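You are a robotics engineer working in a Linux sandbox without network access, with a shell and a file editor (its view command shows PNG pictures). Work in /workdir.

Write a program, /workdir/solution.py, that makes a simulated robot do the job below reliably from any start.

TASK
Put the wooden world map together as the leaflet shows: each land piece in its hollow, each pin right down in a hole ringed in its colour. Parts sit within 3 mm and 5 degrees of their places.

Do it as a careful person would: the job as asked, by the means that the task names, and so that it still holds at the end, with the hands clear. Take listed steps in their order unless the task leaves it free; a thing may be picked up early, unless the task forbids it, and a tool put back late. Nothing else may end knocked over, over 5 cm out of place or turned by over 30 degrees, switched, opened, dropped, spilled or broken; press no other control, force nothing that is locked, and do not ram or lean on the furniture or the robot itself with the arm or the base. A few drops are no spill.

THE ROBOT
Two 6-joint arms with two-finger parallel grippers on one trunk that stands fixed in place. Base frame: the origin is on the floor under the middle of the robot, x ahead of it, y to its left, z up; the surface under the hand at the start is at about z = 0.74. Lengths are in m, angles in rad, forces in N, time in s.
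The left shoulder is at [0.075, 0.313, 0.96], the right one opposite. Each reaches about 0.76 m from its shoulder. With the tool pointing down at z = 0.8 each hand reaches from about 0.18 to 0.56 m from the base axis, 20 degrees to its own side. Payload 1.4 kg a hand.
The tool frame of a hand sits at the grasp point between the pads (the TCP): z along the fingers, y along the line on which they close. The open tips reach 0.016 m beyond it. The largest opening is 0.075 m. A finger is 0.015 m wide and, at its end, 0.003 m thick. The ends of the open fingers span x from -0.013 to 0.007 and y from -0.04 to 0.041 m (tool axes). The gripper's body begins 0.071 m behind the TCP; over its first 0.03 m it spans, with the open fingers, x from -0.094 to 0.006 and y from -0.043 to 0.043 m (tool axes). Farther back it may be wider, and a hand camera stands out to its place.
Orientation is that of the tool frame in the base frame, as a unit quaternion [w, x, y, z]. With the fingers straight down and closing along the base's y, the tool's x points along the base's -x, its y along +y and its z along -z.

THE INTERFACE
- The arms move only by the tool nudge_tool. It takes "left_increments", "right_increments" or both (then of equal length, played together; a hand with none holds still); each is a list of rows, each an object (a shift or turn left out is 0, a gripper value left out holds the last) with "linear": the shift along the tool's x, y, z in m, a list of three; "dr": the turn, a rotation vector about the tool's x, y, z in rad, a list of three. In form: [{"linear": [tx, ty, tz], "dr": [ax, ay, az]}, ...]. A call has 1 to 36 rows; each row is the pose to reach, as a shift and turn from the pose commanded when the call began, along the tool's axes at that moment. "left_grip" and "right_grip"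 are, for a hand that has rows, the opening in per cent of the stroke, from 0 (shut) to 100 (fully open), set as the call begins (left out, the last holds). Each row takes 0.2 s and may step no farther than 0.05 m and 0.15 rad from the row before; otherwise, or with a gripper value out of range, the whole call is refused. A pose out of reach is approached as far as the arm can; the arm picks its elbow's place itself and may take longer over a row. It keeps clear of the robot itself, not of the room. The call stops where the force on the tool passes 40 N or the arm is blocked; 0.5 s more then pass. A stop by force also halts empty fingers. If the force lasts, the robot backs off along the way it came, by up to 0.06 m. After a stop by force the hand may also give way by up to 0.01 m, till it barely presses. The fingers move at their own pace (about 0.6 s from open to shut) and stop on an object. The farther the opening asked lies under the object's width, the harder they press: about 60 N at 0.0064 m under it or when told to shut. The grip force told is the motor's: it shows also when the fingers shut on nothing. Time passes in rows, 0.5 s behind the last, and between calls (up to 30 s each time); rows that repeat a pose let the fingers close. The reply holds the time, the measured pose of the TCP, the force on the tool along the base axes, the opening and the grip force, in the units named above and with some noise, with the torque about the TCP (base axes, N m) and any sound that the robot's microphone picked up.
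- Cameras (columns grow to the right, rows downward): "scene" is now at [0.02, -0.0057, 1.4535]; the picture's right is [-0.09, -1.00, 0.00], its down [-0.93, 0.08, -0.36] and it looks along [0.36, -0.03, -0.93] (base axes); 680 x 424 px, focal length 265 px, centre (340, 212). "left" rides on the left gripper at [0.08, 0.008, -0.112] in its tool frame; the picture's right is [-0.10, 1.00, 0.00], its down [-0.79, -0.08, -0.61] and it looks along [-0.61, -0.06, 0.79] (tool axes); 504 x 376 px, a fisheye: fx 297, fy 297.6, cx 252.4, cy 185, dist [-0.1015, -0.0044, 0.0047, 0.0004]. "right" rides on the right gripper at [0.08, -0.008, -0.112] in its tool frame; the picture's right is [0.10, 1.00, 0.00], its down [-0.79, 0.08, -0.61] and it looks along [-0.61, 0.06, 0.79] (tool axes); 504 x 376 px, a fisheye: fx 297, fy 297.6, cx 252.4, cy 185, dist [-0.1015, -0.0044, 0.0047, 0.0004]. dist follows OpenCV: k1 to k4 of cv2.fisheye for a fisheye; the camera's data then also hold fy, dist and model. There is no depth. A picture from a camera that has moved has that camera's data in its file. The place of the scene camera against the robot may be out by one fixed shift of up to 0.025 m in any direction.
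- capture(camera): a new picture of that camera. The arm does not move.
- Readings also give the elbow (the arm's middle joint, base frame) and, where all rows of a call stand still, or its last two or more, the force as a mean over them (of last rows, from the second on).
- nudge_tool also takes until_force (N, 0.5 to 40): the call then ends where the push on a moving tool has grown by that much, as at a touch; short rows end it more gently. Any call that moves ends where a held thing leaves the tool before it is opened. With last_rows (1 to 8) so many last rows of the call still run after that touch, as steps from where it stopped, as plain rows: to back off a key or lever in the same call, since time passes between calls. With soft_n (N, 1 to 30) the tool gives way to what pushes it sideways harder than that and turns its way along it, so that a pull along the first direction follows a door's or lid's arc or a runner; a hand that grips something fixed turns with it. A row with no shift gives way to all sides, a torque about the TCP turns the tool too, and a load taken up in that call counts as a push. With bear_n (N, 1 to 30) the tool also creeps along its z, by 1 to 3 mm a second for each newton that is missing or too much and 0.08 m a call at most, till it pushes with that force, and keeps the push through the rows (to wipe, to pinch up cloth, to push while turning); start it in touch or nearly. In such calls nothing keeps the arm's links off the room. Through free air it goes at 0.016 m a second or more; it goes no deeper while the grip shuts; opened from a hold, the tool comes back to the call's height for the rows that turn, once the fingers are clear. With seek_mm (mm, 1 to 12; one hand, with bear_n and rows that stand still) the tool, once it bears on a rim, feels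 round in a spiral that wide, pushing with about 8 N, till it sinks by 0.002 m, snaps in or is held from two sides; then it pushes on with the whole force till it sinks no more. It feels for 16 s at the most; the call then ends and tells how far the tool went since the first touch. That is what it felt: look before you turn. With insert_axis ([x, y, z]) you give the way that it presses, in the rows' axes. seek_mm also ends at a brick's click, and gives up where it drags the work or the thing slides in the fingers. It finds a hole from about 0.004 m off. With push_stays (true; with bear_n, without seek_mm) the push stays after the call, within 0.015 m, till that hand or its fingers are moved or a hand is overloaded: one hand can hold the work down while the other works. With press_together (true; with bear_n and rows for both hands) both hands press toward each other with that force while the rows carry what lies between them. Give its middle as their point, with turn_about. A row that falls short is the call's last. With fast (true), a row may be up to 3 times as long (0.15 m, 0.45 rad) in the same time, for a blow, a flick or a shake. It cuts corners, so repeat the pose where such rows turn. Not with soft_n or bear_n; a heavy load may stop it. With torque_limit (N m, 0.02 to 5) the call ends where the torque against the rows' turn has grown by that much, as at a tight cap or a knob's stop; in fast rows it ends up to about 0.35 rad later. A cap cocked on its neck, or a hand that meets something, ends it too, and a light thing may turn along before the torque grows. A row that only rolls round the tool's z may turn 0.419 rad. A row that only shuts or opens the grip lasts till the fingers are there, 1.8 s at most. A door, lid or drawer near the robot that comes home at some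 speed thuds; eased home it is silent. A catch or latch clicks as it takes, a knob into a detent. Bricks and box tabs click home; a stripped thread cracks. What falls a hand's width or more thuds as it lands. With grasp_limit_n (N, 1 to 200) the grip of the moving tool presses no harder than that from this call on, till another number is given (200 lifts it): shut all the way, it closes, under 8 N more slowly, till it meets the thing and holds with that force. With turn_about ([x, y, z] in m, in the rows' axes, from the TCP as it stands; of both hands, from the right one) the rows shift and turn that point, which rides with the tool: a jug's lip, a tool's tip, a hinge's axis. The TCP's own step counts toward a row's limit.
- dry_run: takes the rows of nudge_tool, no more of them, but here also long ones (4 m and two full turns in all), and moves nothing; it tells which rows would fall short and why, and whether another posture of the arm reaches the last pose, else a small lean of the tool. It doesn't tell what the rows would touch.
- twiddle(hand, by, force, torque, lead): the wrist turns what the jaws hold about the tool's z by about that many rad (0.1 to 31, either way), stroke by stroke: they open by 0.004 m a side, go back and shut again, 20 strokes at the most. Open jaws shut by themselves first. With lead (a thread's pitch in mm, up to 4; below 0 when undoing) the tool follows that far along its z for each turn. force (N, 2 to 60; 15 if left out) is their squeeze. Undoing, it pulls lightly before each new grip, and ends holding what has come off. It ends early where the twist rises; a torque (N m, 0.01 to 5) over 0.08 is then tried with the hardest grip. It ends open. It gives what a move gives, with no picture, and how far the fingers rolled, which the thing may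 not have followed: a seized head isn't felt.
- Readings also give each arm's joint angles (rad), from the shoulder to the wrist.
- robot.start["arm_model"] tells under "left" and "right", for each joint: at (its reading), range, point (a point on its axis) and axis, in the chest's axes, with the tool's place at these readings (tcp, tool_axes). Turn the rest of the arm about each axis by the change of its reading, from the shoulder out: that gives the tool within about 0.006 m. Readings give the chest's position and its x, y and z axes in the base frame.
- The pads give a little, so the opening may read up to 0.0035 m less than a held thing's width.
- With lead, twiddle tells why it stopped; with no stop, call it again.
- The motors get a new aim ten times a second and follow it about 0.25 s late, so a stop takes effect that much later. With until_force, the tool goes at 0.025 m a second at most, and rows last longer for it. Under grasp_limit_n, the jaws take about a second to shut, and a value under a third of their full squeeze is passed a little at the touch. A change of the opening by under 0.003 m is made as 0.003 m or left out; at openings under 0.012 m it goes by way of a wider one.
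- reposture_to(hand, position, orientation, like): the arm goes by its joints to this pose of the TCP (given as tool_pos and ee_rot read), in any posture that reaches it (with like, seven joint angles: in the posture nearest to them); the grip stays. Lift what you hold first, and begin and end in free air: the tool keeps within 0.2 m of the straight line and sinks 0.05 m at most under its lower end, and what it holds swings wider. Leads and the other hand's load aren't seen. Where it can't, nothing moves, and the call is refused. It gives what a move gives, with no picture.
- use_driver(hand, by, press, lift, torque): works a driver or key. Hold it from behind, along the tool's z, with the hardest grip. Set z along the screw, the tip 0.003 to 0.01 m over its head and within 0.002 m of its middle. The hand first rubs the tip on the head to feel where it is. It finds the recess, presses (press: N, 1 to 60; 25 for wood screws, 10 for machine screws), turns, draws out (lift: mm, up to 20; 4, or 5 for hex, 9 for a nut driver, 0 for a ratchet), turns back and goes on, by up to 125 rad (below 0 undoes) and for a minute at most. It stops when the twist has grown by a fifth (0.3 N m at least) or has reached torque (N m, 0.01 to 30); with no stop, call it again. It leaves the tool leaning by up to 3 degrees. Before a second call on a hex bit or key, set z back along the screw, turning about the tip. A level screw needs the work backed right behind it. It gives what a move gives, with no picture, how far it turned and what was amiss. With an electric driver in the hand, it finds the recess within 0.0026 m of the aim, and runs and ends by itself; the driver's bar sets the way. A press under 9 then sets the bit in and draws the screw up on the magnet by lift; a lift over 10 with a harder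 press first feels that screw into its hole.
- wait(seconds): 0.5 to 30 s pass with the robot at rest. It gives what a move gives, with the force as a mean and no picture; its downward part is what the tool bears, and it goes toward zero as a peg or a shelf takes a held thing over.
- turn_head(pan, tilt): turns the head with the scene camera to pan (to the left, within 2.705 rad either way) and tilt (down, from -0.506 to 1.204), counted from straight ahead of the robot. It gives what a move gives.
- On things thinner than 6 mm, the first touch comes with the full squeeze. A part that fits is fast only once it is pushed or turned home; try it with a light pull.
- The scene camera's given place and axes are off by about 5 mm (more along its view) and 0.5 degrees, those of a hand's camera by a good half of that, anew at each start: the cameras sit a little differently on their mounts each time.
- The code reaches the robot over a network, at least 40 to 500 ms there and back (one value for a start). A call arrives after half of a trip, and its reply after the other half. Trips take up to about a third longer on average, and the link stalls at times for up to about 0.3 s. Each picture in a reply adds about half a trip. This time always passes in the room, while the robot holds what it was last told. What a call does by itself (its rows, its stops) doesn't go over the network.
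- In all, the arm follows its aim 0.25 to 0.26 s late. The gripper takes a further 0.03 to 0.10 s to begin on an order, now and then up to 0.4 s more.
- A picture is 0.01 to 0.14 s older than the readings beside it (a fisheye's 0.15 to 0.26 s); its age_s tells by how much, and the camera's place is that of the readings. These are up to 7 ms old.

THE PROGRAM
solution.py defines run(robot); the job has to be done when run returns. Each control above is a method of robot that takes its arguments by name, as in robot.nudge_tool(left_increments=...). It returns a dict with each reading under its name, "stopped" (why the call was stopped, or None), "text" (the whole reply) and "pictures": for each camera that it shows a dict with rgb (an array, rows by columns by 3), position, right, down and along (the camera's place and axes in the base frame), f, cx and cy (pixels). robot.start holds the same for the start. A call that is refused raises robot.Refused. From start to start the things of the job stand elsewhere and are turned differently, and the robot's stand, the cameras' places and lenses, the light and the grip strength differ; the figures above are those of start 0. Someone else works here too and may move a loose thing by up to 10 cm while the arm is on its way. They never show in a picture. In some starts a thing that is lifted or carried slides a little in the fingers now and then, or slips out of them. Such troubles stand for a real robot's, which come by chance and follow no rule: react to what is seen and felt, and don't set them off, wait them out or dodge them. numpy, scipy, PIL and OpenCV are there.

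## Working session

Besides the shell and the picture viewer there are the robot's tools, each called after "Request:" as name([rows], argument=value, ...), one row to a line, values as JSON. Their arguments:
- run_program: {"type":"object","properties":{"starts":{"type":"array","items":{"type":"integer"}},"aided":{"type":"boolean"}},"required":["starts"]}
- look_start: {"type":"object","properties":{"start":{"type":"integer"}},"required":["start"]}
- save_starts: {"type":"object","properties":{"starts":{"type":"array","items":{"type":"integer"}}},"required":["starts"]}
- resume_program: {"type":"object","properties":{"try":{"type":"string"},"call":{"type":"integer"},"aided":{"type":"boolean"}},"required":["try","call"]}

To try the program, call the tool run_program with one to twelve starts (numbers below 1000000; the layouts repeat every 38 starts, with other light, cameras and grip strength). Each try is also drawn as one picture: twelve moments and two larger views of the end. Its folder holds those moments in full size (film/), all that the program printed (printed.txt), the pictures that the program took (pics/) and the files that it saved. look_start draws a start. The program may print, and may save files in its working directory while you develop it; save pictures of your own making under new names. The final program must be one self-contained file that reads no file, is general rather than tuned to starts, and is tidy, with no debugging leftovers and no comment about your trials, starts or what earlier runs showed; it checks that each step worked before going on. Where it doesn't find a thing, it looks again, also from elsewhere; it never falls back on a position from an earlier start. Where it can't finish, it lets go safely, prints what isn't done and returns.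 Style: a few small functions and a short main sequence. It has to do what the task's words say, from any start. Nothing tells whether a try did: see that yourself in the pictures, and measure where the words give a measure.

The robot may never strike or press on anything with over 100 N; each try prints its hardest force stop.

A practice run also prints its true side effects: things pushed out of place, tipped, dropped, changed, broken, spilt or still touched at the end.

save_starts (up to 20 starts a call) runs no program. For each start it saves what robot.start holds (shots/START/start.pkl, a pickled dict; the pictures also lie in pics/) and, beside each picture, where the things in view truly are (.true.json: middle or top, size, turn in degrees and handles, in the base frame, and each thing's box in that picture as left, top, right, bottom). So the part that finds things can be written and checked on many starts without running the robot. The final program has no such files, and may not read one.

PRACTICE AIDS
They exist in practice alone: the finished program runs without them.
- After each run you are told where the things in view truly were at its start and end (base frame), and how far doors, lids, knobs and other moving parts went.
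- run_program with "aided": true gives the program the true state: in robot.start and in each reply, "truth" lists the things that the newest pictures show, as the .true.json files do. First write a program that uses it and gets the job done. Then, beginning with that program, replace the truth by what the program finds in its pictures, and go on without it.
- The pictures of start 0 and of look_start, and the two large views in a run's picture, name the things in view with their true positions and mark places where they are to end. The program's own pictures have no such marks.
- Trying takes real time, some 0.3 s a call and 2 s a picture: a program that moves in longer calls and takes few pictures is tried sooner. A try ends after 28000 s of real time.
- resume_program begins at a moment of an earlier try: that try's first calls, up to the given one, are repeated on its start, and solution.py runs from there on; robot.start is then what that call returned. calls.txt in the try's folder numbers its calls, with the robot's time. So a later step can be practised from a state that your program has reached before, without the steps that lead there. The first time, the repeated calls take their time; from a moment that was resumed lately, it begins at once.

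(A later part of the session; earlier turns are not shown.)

```bash
cd /workdir && ls && ls src tools && wc -l src/* && cat src/a_models.py src/b_vision.py
```

```text
pics
runs
shots
solution.py
src
src_v1
src_v2
src_v3
src_v4
src_v5
start0
tools
v
src:
a_models.py
b_vision.py
c_find.py
d_arm.py
e_plan.py
f_work.py
g_job.py

tools:
ba_board.py
ba_finger.py
ba_joint.py
ba_piece.py
board.pkl
build.py
cam.py
crop.py
ed.py
edge.py
exp1.py
exp2.py
exp3.py
exp4.py
exp5.py
explib.py
init_model.py
kin.py
kinfit.py
lib.py
mont.py
pr.sh
rectv.py
rep.py
replay.py
sb.sh
shim.py
t_bite.py
t_cal.py
t_chk.py
t_class.py
t_det.py
t_hand.py
t_holds.py
t_ins.py
t_inset.py
t_log.py
t_mount.py
t_over.py
t_pin0.py
t_pin1.py
t_plan.py
t_press.py
t_pressplan.py
t_res.py
t_seat.py
t_side.py
t_stat.py
t_tilt.py
t_xy.py
t_z.py
view.py
x_tilt.py
  350 src/a_models.py
  167 src/b_vision.py
   87 src/c_find.py
  161 src/d_arm.py
  207 src/e_plan.py
  279 src/f_work.py
  297 src/g_job.py
 1548 total
"""Puts the wooden world map together: each land piece into its hollow, then each pin into a ring of its colour.

Poses are 4 x 4 matrices in the base frame. Lengths are in metres, except in the drawings, which are in millimetres.
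"""
import contextlib
import itertools
import re

import cv2
import numpy as np
from scipy.optimize import least_squares
from scipy.spatial import KDTree
from scipy.spatial.transform import Rotation

TABLE = 0.74
BOARD_TOP, SEA_LAYER, HOLLOW_DEPTH, HOLLOW_PLAY = 0.018, 0.0045, 0.004, 0.00075
RING_RADIUS, KNOB_RADIUS, KNOB_HEIGHT = 0.0075, 0.007, 0.018
HEAD_RADIUS, HEAD_LENGTH, SHAFT_LENGTH = 0.006, 0.018, 0.012
RIGHT_DOWN, PIN_PUSH, TIME_ALLOWED = 0.0018, 30.0, 3600

# The pieces in the leaflet's order, drawn on the board (x east, y north). A tint is log(red/green), log(blue/green).
PIECES = {
    'Greenland': dict(tint=(0.06, -0.13), outline=[
        -75.4, 87.5, -70.0, 74.8, -59.5, 66.6, -53.1, 73.2, -29.9, 83.1, -31.8, 96.5, -34.0, 99.5, -75.8, 99.5,
        -90.3, 94.6, -90.3, 92.6]),
    'South America': dict(tint=(0.14, -0.33), holes=[('green', -75.35, -37.66)], outline=[
        -99.9, -8.6, -103.1, -28.3, -91.9, -48.3, -96.3, -92.3, -86.9, -99.2, -82.7, -81.9, -73.7, -75.9, -63.0, -60.1,
        -53.5, -51.1, -47.7, -29.2, -65.6, -19.3, -77.5, -7.9, -91.7, -2.2]),
    'North America': dict(tint=(0.35, -0.48), knob=(-127.59, 61.88),
                          holes=[('red', -140.37, 36.22), ('blue', -108.47, 34.79)], outline=[
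        -198.7, 67.5, -199.0, 60.1, -185.5, 64.3, -167.5, 63.9, -154.6, 50.6, -154.0, 35.7, -139.6, 15.5, -129.3, 5.5,
        -107.8, -5.4, -105.7, -2.8, -109.4, 2.1, -109.5, 10.4, -119.0, 9.9, -119.9, 18.8, -108.1, 21.8, -103.1, 20.4,
        -87.7, 43.7, -72.9, 55.0, -82.8, 67.6, -97.9, 70.1, -105.1, 58.8, -115.9, 65.3, -104.1, 78.4, -119.1, 84.9,
        -158.0, 82.1, -191.4, 83.4, -205.7, 75.7]),
    'Australia': dict(tint=(0.33, -0.41), holes=[('blue', 151.09, -54.98)], outline=[
        127.9, -71.0, 146.5, -68.9, 157.9, -77.0, 170.6, -75.8, 175.4, -57.5, 161.7, -35.2, 156.9, -36.4, 145.3, -36.1,
        125.5, -52.5]),
    'Europe': dict(tint=(0.14, -0.30), holes=[('red', 36.7, 59.53)], outline=[
        -16.2, 38.3, -2.2, 39.5, 2.9, 41.7, 19.1, 33.1, 27.0, 38.5, 50.1, 42.8, 62.3, 54.9, 63.3, 79.4, 42.3, 78.0,
        25.9, 83.5, 9.1, 79.1, -1.6, 65.8, 2.9, 61.7, 2.7, 59.4, -11.4, 50.4, -11.7, 44.8, -18.8, 42.1]),
    'Africa': dict(tint=(0.28, -0.52), knob=(9.3, 4.19), holes=[('yellow', 23.68, -43.65)], outline=[
        -26.8, 14.9, -27.6, 0.5, -16.9, -14.9, 2.1, -16.6, 7.2, -29.2, 6.3, -47.0, 16.2, -72.0, 32.2, -60.5,
        40.9, -42.7, 40.2, -27.7, 53.7, -4.4, 43.9, -1.0, 31.4, 24.9, 15.8, 25.8, 4.7, 34.1, -14.3, 32.6]),
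    'Asia': dict(tint=(0.39, -0.47), knob=(103.92, 59.52),
                 holes=[('yellow', 83.78, 20.13), ('green', 122.89, 25.86)], outline=[
        49.7, 1.5, 66.5, 13.7, 76.9, 9.2, 82.2, -5.5, 100.1, 9.5, 110.6, -12.9, 122.1, -3.4, 120.6, 6.4, 124.5, 8.9,
        137.4, 22.4, 137.9, 32.2, 144.2, 32.1, 146.1, 36.5, 158.9, 48.8, 161.0, 62.3, 173.7, 63.7, 178.6, 54.4,
        186.8, 65.7, 203.8, 70.7, 205.9, 80.9, 127.3, 86.9, 115.6, 93.6, 81.0, 86.3, 69.1, 78.9, 66.5, 51.2,
        53.2, 38.1, 32.5, 33.4]),
}
HOLDER = dict(tint=(0.26, -0.40), thick=0.018, outline=[-72, -34, 72, -34, 72, 34, -72, 34],
              holes=[(None, x, y) for x in (-54, -18, 18, 54) for y in (-18, 18)])
BOARD_RIM = [-225, -120, 225, -120, 225, 120, -225, 120]
PIN_TINTS = {'yellow': (0.2, -1.2), 'green': (-0.45, -0.6), 'blue': (-0.33, 0.5), 'red': (1.2, -0.3)}

# The change of red, green and blue that is expected when going outward across an edge.
OFF_WOOD, ONTO_WOOD, DARKER = (-1, 0, 0.85), (1, 0, -0.75), (-0.3, -0.3, -0.3)
OFF_RING = {'red': (-0.3, 1, 0.6), 'blue': (1, 0.3, -1), 'green': (1, -0.5, 0.3), 'yellow': (-0.2, -0.8, 1)}
OFF_PIN = {'red': (-0.7, 1, 0.3), 'blue': (0.7, 0.4, -1), 'green': (0.7, -1, 0.5), 'yellow': (-0.4, -0.6, 1)}

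# A finger's outline as its camera sees it, in the tool frame; y counts outward from the pad.
FINGER = np.array([[7.4, 17.4, -35.1], [7.3, 7.5, -11.0], [7.2, 2.2, 19.1], [4.9, 0.1, 16.7], [-6.6, -0.3, 13.6],
                   [-42.9, 1.8, -27.1]]) / 1000
TIP, PAD_HALF, STROKE = 0.016, 0.0065, 0.075
BASE_PLATE = np.array([[-0.1, -0.425], [0.165, -0.425], [0.165, 0.425], [-0.1, 0.425]])
ARM_FOOT = np.array([0.06, 0.3, 0.96])
FLIP = np.diag([-1.0, 1.0, -1.0, 1.0])


class Setback(Exception):
    """A step didn't work; the part has to be looked for and taken up anew."""


# ---------------------------------------------------------------- geometry

def shift(x=0.0, y=0.0, z=0.0):
    x, y, z = np.broadcast_arrays(x, y, z)
    pose = np.tile(np.eye(4), x.shape + (1, 1))
    pose[..., :3, 3] = np.stack([x, y, z], -1)
    return pose


def turn(axis, angle):
    pose = np.tile(np.eye(4), np.shape(angle) + (1, 1))
    i, j = ('xyz'.index(axis) + 1) % 3, ('xyz'.index(axis) + 2) % 3
    pose[..., i, i] = pose[..., j, j] = np.cos(angle)
    pose[..., j, i], pose[..., i, j] = np.sin(angle), -np.sin(angle)
    return pose


def from_twist(twist):
    pose = shift(*twist[:3])
    pose[:3, :3] = Rotation.from_rotvec(twist[3:]).as_matrix()
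    return pose


def to_twist(pose):
    return np.concatenate([pose[..., :3, 3], Rotation.from_matrix(pose[..., :3, :3]).as_rotvec()], -1)


def apply(pose, points):
    return points @ np.swapaxes(pose[..., :3, :3], -1, -2) + pose[..., None, :3, 3]


def heading(pose):
    return np.arctan2(pose[1, 0], pose[0, 0])


def levelled(pose, z=TABLE):
    return shift(*pose[:2, 3], z) @ turn('z', heading(pose))


def at_height(points, z):
    return np.column_stack([points, np.broadcast_to(z, len(points))])


def norm(vectors):
    return np.linalg.norm(vectors, axis=-1)


inv = np.linalg.inv


def inside(polygon, points):
    a, b = polygon, np.roll(polygon, -1, 0)
    x, y = points[:, :1], points[:, 1:2]
    crossing = a[:, 0] + (y - a[:, 1]) * (b[:, 0] - a[:, 0]) / (b[:, 1] - a[:, 1] + 1e-12)
    return (((a[:, 1] > y) != (b[:, 1] > y)) & (crossing > x)).sum(1) % 2 == 1


def along(corners, step, margin, closed=True):
    """Points along a polygon's sides, kept off its corners, with the sides' directions."""
    points, directions = [], []
    for a, b in zip(corners, np.roll(corners, -1, 0) if closed else corners[1:]):
        length = norm(b - a)
        count = max(1, int((length - 2 * margin) / step) + 1)
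        points.append((a + b) / 2 + np.outer(np.arange(count) - (count - 1) / 2, b - a) * step / length)
        directions.append(np.tile((b - a) / length, (count, 1)))
    return np.vstack(points), np.vstack(directions)


def outward(directions):
    return np.column_stack([directions[:, 1], -directions[:, 0]])


def widened(polygon, by):
    sides = np.roll(polygon, -1, 0) - polygon
    after = outward(sides / norm(sides)[:, None])
    before = np.roll(after, 1, 0)
    return polygon + by * (after + before) / np.maximum(1 + (after * before).sum(1), 0.5)[:, None]


def filled(polygon, step=0.002):
    grid = np.mgrid[tuple(slice(a, b, step) for a, b in zip(polygon.min(0), polygon.max(0)))].reshape(2, -1).T
    return np.vstack([grid[inside(polygon, grid)], along(polygon, step, 0)[0]])


def rectangle(near, far, half_width):
    return np.array([[near, -half_width], [far, -half_width], [far, half_width], [near, half_width]])


def circle(count=32):
    """Points of the unit circle and the directions in which it runs there."""
    angles = np.arange(count) * 2 * np.pi / count
    return np.column_stack([np.cos(angles), np.sin(angles)]), np.column_stack([-np.sin(angles), np.cos(angles)])


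def cylinder(radius, bottom, top):
    return np.vstack([at_height(filled(radius * circle(12)[0]), z) for z in np.linspace(bottom, top, 6)])


def edge(points, directions, change, keep=slice(None)):
    """Rows of an edge model: a point, the edge's direction (anticlockwise as seen) and the change of colour."""
    directions = directions if directions.shape[1] == 3 else at_height(directions, 0)
    return np.column_stack([points, directions, np.tile(change, (len(points), 1))])[keep]


def carried(edges, pose):
    return np.column_stack([apply(pose, edges[:, :3]), edges[:, 3:6] @ pose[:3, :3].T, edges[:, 6:]])


def pointing_down(direction, lean):
    """The tool's attitude with its fingers down, leaning toward the given compass direction."""
    return turn('z', direction) @ turn('y', -np.asarray(lean)) @ FLIP


# ---------------------------------------------------------------- the things on the table

class Thing:
    """Something with a pose, which it keeps relative to whatever it is in: a place, a part or a hand."""

    def __init__(self, name, pose=None, within=None):
        self.name, self.offset, self.within = name, pose, within

    @property
    def pose(self):
        if self.within is None:
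            return self.offset
        return None if self.within.pose is None else self.within.pose @ self.offset

    def put(self, pose, within=None):
        self.offset, self.within = pose if within is None else inv(within.pose) @ pose, within

    def is_in(self, other):
        return self is other or isinstance(self.within, Thing) and self.within.is_in(other) or self.within is other


class Place(Thing):
    """Where a part may be put: a hollow, a hole or a spot on the bare table."""

    def __init__(self, name, pose, within=None, depth=0.0, colour=None):
        super().__init__(name, pose, within)
        self.depth, self.colour = depth, colour
        self.cloud = cylinder(RING_RADIUS + 0.001, 0, 0)


class Slab(Thing):
    """A flat wooden part: a land piece or the pin holder. Its frame is in the middle of its underside."""

    def __init__(self, name, outline, tint, holes=(), knob=None, thick=0.014, board=None):
        super().__init__(name)
        outline = np.reshape(outline, (-1, 2)) / 1000
        middle = (outline.min(0) + outline.max(0)) / 2
        self.thick, self.outline = thick, outline - middle
        self.tints = [tint] + [PIN_TINTS[colour] for colour in PIN_TINTS if any(hole[0] in (colour, None) for hole in holes)]
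        self.holes = [Place('hole in ' + name, shift(*np.array([x, y]) / 1000 - middle, thick), self, SHAFT_LENGTH, colour)
                      for colour, x, y in holes]
        self.knob = None if knob is None else np.array(knob) / 1000 - middle
        self.hollow = Place('hollow', shift(*middle, BOARD_TOP - HOLLOW_DEPTH), board, HOLLOW_DEPTH)
        self.cloud = np.vstack([at_height(filled(self.outline), z) for z in (0, thick / 2, thick)])
        if knob is not None:
            self.cloud = np.vstack([self.cloud, cylinder(KNOB_RADIUS, thick, thick + KNOB_HEIGHT) + [*self.knob, 0]])
        self.border = along(widened(self.outline, -0.00013), 0.0015, 0.001)
        self.under_top, self.marks = shift(z=-thick), at_height(self.outline, 0)

    def edges(self, eye, foot=True):
        points, directions = self.border
        out = outward(directions)
        facing = ((eye[:2] - points) * out).sum(1)
        side = facing * self.thick / norm(eye - at_height(points, 0)) ** 2 > 0.01
        beside = points + (eye[:2] - points) * (np.sign(facing) * self.thick / eye[2])[:, None]
        clear = ~inside(self.outline, beside + 0.002 * out) & ~inside(self.outline, (points + beside) / 2 + 0.001 * out)
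        rows = [edge(at_height(points, self.thick), directions, OFF_WOOD, (facing < 0) & clear),
                edge(at_height(points, 0.0007), directions, OFF_WOOD, side & clear & foot),
                edge(at_height(points, self.thick), directions, DARKER, side)]
        ring, around = circle(24)
        rows += [edge(apply(hole.offset, at_height(RING_RADIUS * ring, 0)), around, OFF_RING[hole.colour])
                 for hole in self.holes if hole.colour]
        rows = np.vstack(rows)
        for z in np.linspace(0, KNOB_HEIGHT, 3) + self.thick if self.knob is not None else ():
            sight = rows[:, :2] + (eye[:2] - rows[:, :2]) * ((z - rows[:, 2]) / (eye[2] - rows[:, 2]))[:, None]
            rows = rows[norm(sight - self.knob) > KNOB_RADIUS + 0.0025]
        return rows


class Pin(Thing):
    """A map pin. Its frame is under its head, with z toward the head's top. Its outline is that of a lying head."""

    thick, outline = HEAD_RADIUS, rectangle(-HEAD_LENGTH / 2, HEAD_LENGTH / 2, HEAD_RADIUS)
    under_top = turn('y', np.pi / 2) @ shift(z=-HEAD_LENGTH / 2)
    marks = np.array([[0, 0, -SHAFT_LENGTH]])

    def __init__(self, colour):
        super().__init__(colour + ' pin')
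        self.colour, self.tints = colour, [PIN_TINTS[colour]]
        self.cloud = np.vstack([cylinder(HEAD_RADIUS, 0, HEAD_LENGTH), cylinder(0.002, -SHAFT_LENGTH, 0)])

    def edges(self, eye, foot=True):
        ring, around = circle(56)
        radius, rounding = 0.00565, 0.0005
        near = ring @ eye[:2] - radius
        rows = []
        for z, way in ((HEAD_LENGTH - rounding, 1), (rounding, -1))[:1 + foot]:
            end_seen = way * (eye[2] - z) > 0
            shown = (near if not end_seen else -near) > 0.2 * norm(eye[:2])
            rows.append(edge(at_height(radius * ring, z), around * (way if end_seen else -way), OFF_PIN[self.colour], shown))
        across = np.array([-eye[1], eye[0]]) / norm(eye[:2])
        heights = np.linspace(0.002 if foot else 0.008, HEAD_LENGTH - 0.002, 14)
        for way in (1, -1):
            rows.append(edge(at_height(np.tile(way * radius * across, (14, 1)), heights),
                             np.tile([0, 0, way], (14, 1)), OFF_PIN[self.colour]))
        return np.vstack(rows)


class Board(Thing):
    """The board with its hollows and their pieces. Its frame is in the middle of its underside."""

    def __init__(self):
        super().__init__('board')
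        self.pieces = [Slab(name, board=self, **drawing) for name, drawing in PIECES.items()]
        self.outline = np.reshape(BOARD_RIM, (-1, 2)) / 1000
        self.hollows = {piece: widened(piece.outline, HOLLOW_PLAY) + piece.hollow.offset[:2, 3] for piece in self.pieces}
        self.cloud = at_height(filled(self.outline), BOARD_TOP)

    def edges(self, eye, foot=True):
        points, directions = along(self.outline, 0.004, 0.003)
        facing = ((eye[:2] - points) * outward(directions)).sum(1)
        rows = [edge(at_height(points, BOARD_TOP - SEA_LAYER * (facing > 0)), directions, ONTO_WOOD,
                     (facing < -0.01) | (facing > 0.04))]
        for piece, hollow in self.hollows.items():
            if piece.within is piece.hollow:
                seat = piece.hollow.offset @ piece.offset
                rows.append(carried(piece.edges(apply(inv(seat), eye[None])[0], foot=False)[::3], seat))
                continue
            points, directions = along(hollow, 0.002, 0.0012)
            out = outward(directions)
            far = ((eye[:2] - points) * out).sum(1) < 0
            beside = points + (eye[:2] - points) * (np.where(far, 1, -1) * HOLLOW_DEPTH / (eye[2] - BOARD_TOP))[:, None]
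            clear = inside(hollow, beside - 0.001 * out) & inside(hollow, beside - 0.003 * out)
            rows.append(edge(at_height(points, BOARD_TOP - SEA_LAYER * far), directions, OFF_WOOD, clear))
        return np.vstack(rows)


class Leaflet(Thing):
    """The standing leaflet as an obstacle, with room to spare. Its frame is at its foot, with x toward its back."""

    def __init__(self):
        super().__init__('leaflet')
        ground = filled(rectangle(-0.008, 0.2, 0.218))
        self.cloud = at_height(ground, np.minimum(2.1 * (ground[:, 0] + 0.01), 0.28))


def misfit(part, pose):
    """How far the part's marks lie from where they would be at the given pose, along the base's axes."""
    return apply(part.pose, part.marks) - apply(pose, part.marks)


def apparent(off, ray):
    """A misfit less most of its share along the line of sight, of which a picture tells least."""
    return off - 0.65 * ray * (off.mean(0) @ ray) / (ray @ ray)


def sits_in(part, place):
    return part.within is place and part.offset[2, 3] < RIGHT_DOWN


def settled(part):
    """The pose of a part in its place without the noise of measuring: level, and right down unless it stands proud."""
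    x, y = (0, 0) if isinstance(part, Pin) else part.offset[:2, 3]
    z = 0 if sits_in(part, part.within) else part.offset[2, 3]
    return part.within.pose @ shift(x, y, z) @ turn('z', heading(part.offset))


def finger_edges(opening):
    rows = []
    for side in (1, -1):
        points, directions = along(FINGER * [1, side, 1] + [0, side * opening / 2, 0], 0.003, 0.0015, closed=False)
        rows.append(edge(points, side * directions, (0.4, 0.4, 0.4)))
    return np.vstack(rows)


# ---------------------------------------------------------------- seeing

class View:
    """A picture, the pose of its camera, and the pixels that are hidden by the hand or lie outside the lens."""

    def __init__(self, picture, pose=None):
        self.rgb = cv2.GaussianBlur(np.asarray(picture['rgb'], np.float32), (0, 0), 0.7)
        self.focal = np.array([picture['f'], picture.get('fy', picture['f'])])
        self.centre = np.array([picture['cx'], picture['cy']])
        self.fisheye = picture.get('dist')
        if pose is None:
            pose = shift(*picture['position'])
            axes = np.transpose([picture[axis] for axis in ('right', 'down', 'along')])
            pose[:3, :3] = Rotation.from_matrix(axes).as_matrix()
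        self.pose, self.grey = pose, None
        self.blind = np.pad(np.zeros(np.array(self.rgb.shape[:2]) - 8, np.uint8), 4, constant_values=1)

    def project(self, points):
        local = (points - self.pose[:3, 3]) @ self.pose[:3, :3]
        radius = norm(local[..., :2]) + 1e-9
        if self.fisheye is None:
            reach = radius / np.maximum(local[..., 2], 1e-3)
        else:
            angle = np.arctan2(radius, local[..., 2])
            reach = angle * np.polyval([*self.fisheye[::-1], 1], angle ** 2)
        return local[..., :2] * (reach / radius)[..., None] * self.focal + self.centre

    def sample(self, image, pixels):
        pixels = np.clip(pixels, -5, 2000).astype(np.float32)
        return cv2.remap(image, pixels[..., 0], pixels[..., 1], cv2.INTER_LINEAR, borderMode=cv2.BORDER_REPLICATE)

    def cover_hand(self, tool, opening):
        rows, columns = np.indices(self.blind.shape)
        self.blind[(rows > self.centre[1] + 75) | (np.hypot(columns - self.centre[0], rows - self.centre[1]) > 262)] = 1
        outline = np.vstack([[0.0074, 0.028, -0.06], FINGER, [-0.07, 0.003, -0.055]])
        for side in (1, -1):
            points = along(outline * [1, side, 1] + [0, side * opening / 2, 0], 0.002, 0, closed=False)[0]
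            corners = [np.int32(self.project(apply(tool, points)).round())]
            cv2.fillPoly(self.blind, corners, 1)
            cv2.polylines(self.blind, corners, True, 1, 7)

    def hidden_by(self, things):
        """The blind pixels together with those that the given things cover."""
        cover = np.zeros_like(self.blind)
        for thing in things:
            pixels = np.clip(self.project(apply(thing.pose, thing.cloud)), 0, np.array(cover.shape[::-1]) - 1)
            cover[tuple(np.int32(pixels.round()).T[::-1])] = 1
        size = 3 if self.fisheye is None else 9
        return self.blind | cv2.dilate(cover, cv2.getStructuringElement(cv2.MORPH_ELLIPSE, (size, size)))

    def find_edges(self, pixels, normals, changes, span):
        """How far along each normal the expected change of colour lies, and how strong it is."""
        steps = np.arange(-span - 1, span + 1.1, 0.5)
        lines = pixels[:, None] + steps[:, None] * normals[:, None]
        profile = sum(self.sample(self.rgb, lines + k * outward(normals)[:, None]) for k in (-1, 0, 1)) / 3
        score = np.einsum('nsc,nc->ns', profile[:, 2:] - profile[:, :-2], changes) / (profile.mean((1, 2))[:, None] + 10)
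        before, here, after = score[:, :-2], score[:, 1:-1], score[:, 2:]
        peaks = np.where((here >= before) & (here >= after), here, 0)
        best = np.arange(len(pixels)), np.argmax(peaks * np.exp(-0.5 * (steps[2:-2] / span) ** 2), 1)
        between = (before - after)[best] / ((before - 2 * here + after)[best] - 1e-9)
        return steps[2:-2][best[1]] + np.clip(between / 4, -0.25, 0.25), peaks[best]

    def fit(self, edges, pose, spread, spans=(6, 4, 3, 2, 2), hide=(), **options):
        """Moves a pose until a model's edges lie on the picture's; gives it and the share of the edges found.

        The spread tells how far the pose may be off, along and about its own axes. A seventh figure is the number of
        pixels by which the whole outline may look too wide: the size of a small thing doesn't tell its distance.
        """
        blind, start, share = self.hidden_by(hide), pose, 0.0
        firmness = np.diag((2.0 / np.asarray(spread)) ** 2)
        for span in spans:
            rows = edges(apply(inv(pose), self.pose[None, :3, 3])[0], **options)
            rows = rows[self.sample(blind, self.project(apply(pose, rows[:, :3]))[None])[0] == 0] if len(rows) else rows
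            if len(rows) < 10:
                return start, 0.0
            points = rows[:, :3]
            pixels = self.project(apply(pose, points))
            slopes = np.stack([self.project(apply(pose, points + 1e-5 * axis)) - pixels for axis in np.eye(3)], -1) / 1e-5
            normals = -outward(np.einsum('nij,nj->ni', slopes, rows[:, 3:6]))
            normals /= norm(normals)[:, None] + 1e-9
            pull = np.einsum('ni,nij->nj', normals, slopes)
            pull = np.column_stack([pull, np.cross(points, pull), np.ones(len(pull))])[:, :len(spread)]
            offsets, strength = self.find_edges(pixels, normals, rows[:, 6:], span)
            miss, moved = offsets / 2, np.append(to_twist(inv(start) @ pose), 0)[:len(spread)]
            for _ in range(5):
                weights = np.clip(strength / 0.03 - 0.7, 0, 1) / (1 + (miss / (span / 6 + 0.2)) ** 2) * 16
                step = np.linalg.solve(pull.T @ (pull * weights[:, None]) + firmness,
                                       pull.T @ (weights * offsets) - firmness @ moved)
                miss = offsets - pull @ step
            pose = pose @ from_twist(step[:6])
            share = np.mean((strength > 0.025) & (abs(miss) < 1))
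        return pose, share

    def flatten(self, middle, reach, z, cell, hide=()):
        """The picture redrawn on the level plane at height z: the cells' places, colours and whether they are seen."""
        xs, ys = (np.arange(c - r, c + r, cell) for c, r in zip(middle, np.broadcast_to(reach, 2)))
        places = np.stack([*np.meshgrid(xs, ys), np.full((len(ys), len(xs)), z)], -1)
        pixels = self.project(places)
        return places, self.sample(self.rgb, pixels), self.sample(self.hidden_by(hide), pixels) == 0

    def table_grey(self, hide=()):
        _, colours, seen = self.flatten((0.45, 0), (0.2, 0.6), TABLE, 0.01, hide)
        return np.median(colours[seen & (np.ptp(colours, axis=-1) < 0.3 * colours.mean(-1))], 0)

    def tints(self, colours):
        logs = np.log(colours / self.grey + 0.02)
        return logs[..., ::2] - logs[..., 1:2]

    def likeness(self, colours, tints):
        """From 1 for colours that have one of the tints to -1 for those far from all of them."""
        misses = norm(self.tints(colours)[..., None, :] - tints) / norm(np.array(tints))
        return np.clip((0.47 - misses.min(-1)) / 0.2, -1, 1)

    def matches(self, part, middle, reach, level, count, hide=()):
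        """The poses at which a part, lying at the given level, best matches the picture; each with its score."""
        size = norm(part.outline).max()
        cell = np.sqrt(size) * (0.012 if self.fisheye is None else 0.008)
        places, colours, seen = self.flatten(middle, np.add(reach, size), level + part.thick, cell, hide)
        likeness, found = seen * self.likeness(colours, part.tints), []
        layers = [(widened(part.outline, 0.008), -1), (part.outline, 1)]
        for score, pose in best_matches(places, likeness, layers, np.radians(np.arange(0, 360, 8)), count):
            near = (likeness > 0) & (norm(places - pose[:3, 3]) < size)
            tint = self.tints(colours[near][inside(part.outline, apply(inv(pose), places[near])[:, :2])])
            if len(tint):
                miss = norm(np.median(tint, 0) - part.tints[0]) / max(norm(np.array(part.tints[0])), 0.5)
                found.append((score - 0.8 * miss, pose @ part.under_top))
        return sorted(found, key=lambda match: -match[0])

    def shows_colour(self, pin, pose):
        """Whether the pin's colour shows where its head would be at this pose."""
        pixels = self.project(apply(pose, cylinder(0.004, 0.003, HEAD_LENGTH - 0.002)))[None]
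        seen = self.sample(self.blind, pixels) == 0
        return seen.any() and np.mean(self.likeness(self.sample(self.rgb, pixels)[seen], pin.tints) > 0) > 0.75

    def streak(self, pin_pose):
        """How plainly a thin streak shows where a pin with this pose would have its shaft."""
        across = np.cross(pin_pose[:3, 2], self.pose[:3, 3] - pin_pose[:3, 3])
        shaft = apply(pin_pose, np.outer(np.linspace(-0.004, -0.01, 7), [0, 0, 1]))
        pixels = self.project(shaft[:, None] + np.outer([-0.0037, -0.001, 0, 0.001, 0.0037], across / norm(across)))
        colours = np.log(self.sample(self.rgb, pixels) + 5)
        middle, flanks = colours[:, 1:4], colours[:, ::4]
        beyond = np.maximum(middle - flanks.max(1, keepdims=True), flanks.min(1, keepdims=True) - middle)
        return np.maximum(beyond, 0).max(1).mean() if not self.sample(self.blind, pixels).any() else np.nan


def best_matches(places, likeness, layers, directions, count):
    """The level poses at which a drawing, given as polygons with their values, best matches a map of likeness."""
    cell = places[0, 1, 0] - places[0, 0, 0]
    half = int(norm(layers[0][0]).max() / cell) + 2
    padded = np.pad(np.float32(likeness), half)
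    scores = []
    for direction in directions:
        drawing = np.zeros((2 * half + 1,) * 2, np.float32)
        for polygon, value in layers:
            corners = polygon @ turn('z', direction)[:2, :2].T / cell + half
            cv2.fillPoly(drawing, [np.int32(corners * 16)], value, shift=4)
        drawing /= 2 * np.where(drawing > 0, (drawing > 0).sum(), (drawing < 0).sum())
        scores.append(cv2.matchTemplate(padded, drawing, cv2.TM_CCORR))
    scores, found = np.array(scores), []
    for _ in range(count):
        k, i, j = np.unravel_index(scores.argmax(), scores.shape)
        found.append((scores[k, i, j], shift(*places[i, j]) @ turn('z', directions[k])))
        alike = np.cos(np.asarray(directions) - directions[k]) > 0.8
        scores[np.ix_(alike, *(abs(np.arange(n) - c) < 0.7 * half for n, c in zip(scores.shape[1:], (i, j))))] = -1
    return found
```

```bash
cd /workdir && cat src/c_find.py src/d_arm.py
```

```text
def in_reach(pose):
    return norm(abs(pose[:2, 3]) - ARM_FOOT[:2]) < 0.78


def find_board(view, board, middle, reach, directions, tilt):
    places, colours, seen = view.flatten(middle, reach + np.array([0.16, 0.26]), TABLE + BOARD_TOP, 0.003)
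    warmth = (colours[..., 0] - colours[..., 2]) / (colours.sum(-1) + 20)
    layers = [(widened(board.outline, 0.02), -1), (board.outline, 1), *((hollow, -1) for hollow in board.hollows.values())]
    spans = (5, 4, 3, 2, 2) if view.fisheye is None else (16, 12, 8, 6, 4, 3, 2, 2)
    best = 0.6, None
    for _, pose in best_matches(places, seen * np.clip((-0.07 - warmth) / 0.05, -1, 1), layers, directions, 3):
        pose, share = view.fit(board.edges, pose @ shift(z=-BOARD_TOP), [0.03] * 3 + [tilt, tilt, 0.1], spans)
        best = max(best, (share, pose), key=lambda entry: entry[0])
    if best[0] < 0.85: note('board share %.2f' % best[0])
    return best[1]


def find_leaflet(view, board):
    """The leaflet's pose, from the white strip along its foot."""
    places, colours, seen = view.flatten((0.62, 0), (0.3, 0.58), TABLE, 0.003, [board])
    white = np.where(seen, np.clip(((colours / view.grey).min(-1) - 1.3) / 0.15, -1, 1), -1)
    layers = [(rectangle(-0.02, 0.04, 0.24), -1), (rectangle(0, 0.04, 0.213), 1)]
    score, pose = best_matches(places, white, layers, np.radians(np.arange(-45, 46, 1.5)), 1)[0]
    if score < 0.5:
        raise Setback('the leaflet is not to be seen')
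    return pose


def share_out(view, slabs, hide):
    """Gives each slab its best match in a picture of the whole table, the surest first and no two on one spot."""
    matches = [(score, pose, slab) for slab in slabs for score, pose in view.matches(slab, (0.45, 0), (0.33, 0.75), TABLE, 40, hide)
               if score > 0.3 and in_reach(pose)]
    found = {}
    for _, pose, slab in sorted(matches, key=lambda match: -match[0]):
        overlaps = [inside(widened(other.outline, 0.003), apply(inv(found[other]) @ pose, slab.cloud[::5])).mean() for other in found]
        if slab not in found and max(overlaps, default=0) < 0.15:
            found[slab] = pose
    return found


def expectation(thing):
    """Where a thing is expected, how far it may be from there along and about its axes, and the search's spans."""
    far, near = (10, 8, 6, 4, 3, 2, 2), (4, 3, 2, 2)
    if isinstance(thing, Board):
        return levelled(thing.pose), [0.004] * 3 + [0.01] * 3, far
    if isinstance(thing, Pin):
        if isinstance(thing.within, Place):
            return settled(thing), [0.0005] * 3 + [0.005] * 3 + [3], near
        if thing.within is not None:
            return thing.pose, [0.0007, 0.0007, 0.0012] + [0.005] * 3 + [3], (6,) + near
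        return thing.pose, [0.0001, 0.01, 0.01, 0.15, 0.002, 0.002, 3], far
    if isinstance(thing.within, Place):
        return settled(thing), [0.0006, 0.0006, 0.0003, 0.003, 0.003, 0.01], near
    if thing.within is not None:
        return thing.pose, [0.002] * 3 + [0.02] * 3, (6,) + near
    return thing.pose, [0.005] * 3 + [0.012, 0.012, 0.05], far


def find_loose(view, part, point, heights, hide):
    """The pose of a part that lies near a point, on the table or on other things; None if it isn't to be seen."""
    is_pin, best = isinstance(part, Pin), (0.65, None)
    around = heights[map_cells(point + at_height(filled(rectangle(-0.11, 0.11, 0.11), 0.01), 0))]
    for level in [TABLE] + [TABLE + BOARD_TOP + 0.003] * bool((around > TABLE + 0.015).any()):
        slant, loose = (0.008, 0.003) if level == TABLE else (0.15, 0.008)
        spread = [loose, 0.005, 0.005, 0.2, 0.005, 0.005, 0.3] if is_pin else [0.006, 0.006, loose, slant, slant, 0.1]
        for score, pose in view.matches(part, point[:2], 0.11, level, 6, hide):
            if score < 0.3:
                break
            pose, share = view.fit(part.edges, pose, spread, (8, 6, 4, 3, 2, 2))
            cloud = apply(pose, part.cloud)
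            ground = heights[map_cells(cloud)]
            gap = cloud[:, 2].min() - np.median(ground) if is_pin else np.percentile(cloud[:, 2] - ground, 6)
            if share > 0.5: note('  candidate %s level %.3f score %.2f share %.2f gap %.1f' % (part.name, level, score, share, gap * 1000), pose[:3, 3] * 1000)
            if share > best[0] + 0.1 * (level > TABLE and best[1] is not None) and abs(gap) < 0.011:
                best = share, shift(z=-gap) @ pose
    return right_way_round(view, best[1]) if is_pin and best[1] is not None else best[1]


def right_way_round(view, pose):
    """The pose of a lying pin with its shaft at the end where it shows; None if the picture doesn't tell."""
    ends = [pose, pose @ shift(z=HEAD_LENGTH) @ turn('x', np.pi)]
    streaks = [view.streak(end) for end in ends]
    note('  streaks', np.array(streaks) * 100)
    return ends[np.argmax(streaks)] if np.max(streaks) > 2 * np.min(streaks) + 0.015 else None


# ---------------------------------------------------------------- the arms

JOINT_LOW = np.array([-2.4, -1.2, 0.36, -1.5, -1.5, -2.03])
JOINT_HIGH = np.array([2.4, 2.0, 3.0, 1.51, 1.5, 2.03])
STIFFNESS, LONGEST_LEAD = np.array([80, 80, 80, 10, 10, 10]), 0.21
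UPPER_ARM, FOREARM, ELBOW_SET = 0.264, np.hypot(0.245, 0.06), np.arctan2(0.06, 0.245)
HAND = FLIP @ shift(0.044, 0, 0.1663)


def forward(base, joints):
    """The tool's pose for the joints: waist, shoulder, elbow, wrist pitch, wrist side and roll."""
    waist, shoulder, elbow, pitch, side, roll = np.moveaxis(joints, -1, 0)
    return (base @ turn('z', waist) @ shift(0.02) @ turn('y', shoulder) @ shift(z=UPPER_ARM)
            @ turn('y', elbow - np.pi / 2) @ shift(0.245, 0, 0.06) @ turn('y', pitch - np.pi / 2) @ shift(z=-0.074)
            @ turn('x', side) @ turn('z', roll) @ HAND)


def backward(base, tool):
    """The joints for a pose of the tool; beyond its reach the arm is given as stretched."""
    wrist = inv(base) @ tool @ inv(HAND)
    waist = np.arctan2(wrist[..., 1, 3], wrist[..., 0, 3])
    wrist = turn('z', -waist) @ wrist
    tilt = np.arctan2(wrist[..., 0, 2], wrist[..., 2, 2])
    out, up = wrist[..., 0, 3] - 0.02 + 0.074 * np.sin(tilt), wrist[..., 2, 3] + 0.074 * np.cos(tilt)
    bend = np.arccos(np.clip((out ** 2 + up ** 2 - UPPER_ARM ** 2 - FOREARM ** 2) / (2 * UPPER_ARM * FOREARM), -1, 1))
    shoulder = np.arctan2(out, up) - np.arctan2(FOREARM * np.sin(bend), UPPER_ARM + FOREARM * np.cos(bend))
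    return np.stack([waist, shoulder, bend + ELBOW_SET, tilt + np.pi - shoulder - bend - ELBOW_SET,
                     -np.arcsin(np.clip(wrist[..., 1, 2], -1, 1)), np.arctan2(wrist[..., 1, 0], wrist[..., 1, 1])], -1)


def joint_error(joints, slack):
    """How far the true joints lie from their readings: six offsets, and four that grow with the arm's weight."""
    _, shoulder, elbow, pitch, side, _ = np.moveaxis(joints, -1, 0)
    hand = np.sin(shoulder + elbow + pitch)
    forearm = np.sin(shoulder + elbow - ELBOW_SET) + 0.4 * hand
    weight = [0 * hand, 0.8 * np.sin(shoulder) + 0.5 * forearm, forearm, hand * np.cos(side), -np.sin(side), 0 * hand]
    return slack[:6] + np.stack(weight, -1) * [0, *slack[6:10], 0]


class Arm:
    """One arm with its gripper and camera. Joints are as the motors read them; tool poses are the true ones."""

    def __init__(self, robot, name, side):
        self.robot, self.name, self.side, self.base = robot, name, side, shift(*ARM_FOOT * [1, side, 1])
        self.slack = np.zeros(10)
        self.take(robot.start)
        self.aim = self.joints
        self.mount = inv(forward(self.base, self.joints)) @ View(robot.start['pictures'][name]).pose
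        self.grey = None

    def take(self, reply):
        pose = shift(*reply[self.name + '_tool_pos'])
        pose[:3, :3] = Rotation.from_quat(np.roll(reply[self.name + '_ee_rot'], -1)).as_matrix()
        self.joints, self.opening, self.time = backward(self.base, pose), reply[self.name + '_width'], reply['time_s']

    def tool_at(self, joints):
        return forward(self.base, joints + joint_error(joints, self.slack))

    def joints_for(self, tool):
        true = backward(self.base, tool)
        return true - joint_error(true - joint_error(true, self.slack), self.slack)

    @property
    def tool(self):
        return self.tool_at(self.joints)

    pose = tool

    def play(self, path, opening=None):
        """Runs through a list of joint aims, one to a row, as far as they are in reach."""
        options = {} if opening is None else {self.name + '_grip': float(np.clip(100 * opening / STROKE, 0, 100))}
        path = np.clip(np.reshape(path, (-1, 6)), JOINT_LOW - 0.02, JOINT_HIGH + 0.02)
        while len(path):
            rows = to_twist(inv(forward(self.base, self.aim)) @ forward(self.base, path[:36]))
            count = np.argmax(np.append(norm(rows[:, 3:]) > 2.5, True))
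            options[self.name + '_increments'] = [dict(linear=row[:3].tolist(), dr=row[3:].tolist()) for row in rows[:count]]
            try:
                reply = self.robot.nudge_tool(**options)
            except self.robot.Refused as refusal:
                raise Setback('a move of the %s arm was refused: %s' % (self.name, refusal))
            self.take(reply)
            short = re.search(r'out of reach.*?row (\d+)', reply['text'])
            self.aim, path = (path[int(short[1]) - 1], []) if short else (path[count - 1], path[count:])
            if short: note('SHORT', short[0])
            if reply['stopped']:
                self.aim = self.joints
                raise Setback('the %s arm stopped: %s' % (self.name, reply['stopped']))

    def between(self, start, goal, step):
        """Joint aims from start to goal that move the tool by no more than a step each."""
        poses = forward(self.base, np.linspace(start, goal, 21))
        twists = to_twist(inv(poses[:-1]) @ poses[1:])
        count = int(20 * max(norm(twists[:, :3]).max() / step, norm(twists[:, 3:]).max() / 0.13)) + 1
        return np.linspace(start, goal, count + 1)[1:]

    def go(self, goals, step, opening=None):
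        path = [self.aim]
        for goal in goals:
            path += [*self.between(path[-1], goal, step), goal]
        self.play(path[1:], opening)

    def follow(self, corners, step, opening=None):
        """Goes through free air, where the arm must end near its aim; if not, the robot's command differs from it."""
        for way in (corners, corners[-1:]):
            self.go(way, step, opening)
            if norm(to_twist(inv(self.tool) @ self.tool_at(corners[-1])) * [1, 1, 1, 0.35, 0.35, 0.35]) < 0.011:
                return
            note('RESYNC', to_twist(inv(self.tool) @ self.tool_at(corners[-1])) * 1000)
            self.aim = self.joints

    def reach(self, tool, within):
        """Moves straight to a pose and corrects for the soft joints until the readings are near enough."""
        goal = self.joints_for(tool)
        self.go([goal], 0.012)
        for _ in range(3):
            if norm((self.tool[:3, 3] - tool[:3, 3]) * [1, 1, 0.7]) > within:
                self.play([goal + np.clip(self.aim - goal + 0.7 * (goal - self.joints), -0.025, 0.025)] * 2)

    def rise(self, height):
        self.follow(self.joints_for(shift(z=height * np.array([0.2, 0.45, 1])) @ self.tool), 0.01)

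    def touch_down(self, tool):
        """Goes down past a pose, step by step, until the hand or its load stands on something; then eases off."""
        for depth in (0.005, 0.01, 0.015):
            self.go([self.joints_for(shift(z=-depth) @ tool)], 0.007)
            if (self.tool - tool)[2, 3] + depth > 0.005:
                break
        self.play([self.joints] * 2)

    def push(self, point, way, forces):
        """Moves down a short way and exerts the forces in turn, aiming each soft joint as far beyond as they need."""
        levers = (apply(self.tool_at(self.joints + 1e-4 * np.eye(6)) @ inv(self.tool), point[None])[:, 0] - point) / 1e-4
        down, beyond = self.joints_for(shift(z=-way) @ self.tool), forces @ levers.T / STIFFNESS
        aims = down + beyond * min(1, LONGEST_LEAD / norm(beyond @ levers).max())
        with contextlib.suppress(Setback):
            self.go([down, aims[0]], 0.008)
            self.go(aims[1:], 0.025)
        note('PUSHED', (self.aim - self.joints) * 1000, REC.last[self.name + '_ft_force'])
        with contextlib.suppress(Setback):
            self.go([self.joints], 0.02)

    def grip(self, opening):
        self.play([self.aim] * 4, opening)

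    def look(self):
        view = View(self.robot.capture(camera=self.name)['pictures'][self.name], self.tool @ self.mount)
        view.cover_hand(self.tool, self.opening)
        view.grey = self.grey
        return view

    def find_mount(self, rgb):
        """Learns from the fingers' outlines in a picture where the camera truly sits on the hand."""
        view = View(dict(self.robot.start['pictures'][self.name], rgb=rgb), self.mount)
        fits = [view.fit(lambda eye: finger_edges(self.opening), shift(x, y, -0.7 * x), [0.01] * 3 + [0.004] * 3, (8, 6, 4, 3, 2))
                for x, y in itertools.product((0, -0.005, 0.005), repeat=2)]
        tool, share = max(fits, key=lambda fit: fit[1])
        note('mount', self.name, share, to_twist(tool) * 1000)
        if share > 0.7:
            self.mount = inv(tool) @ self.mount
```

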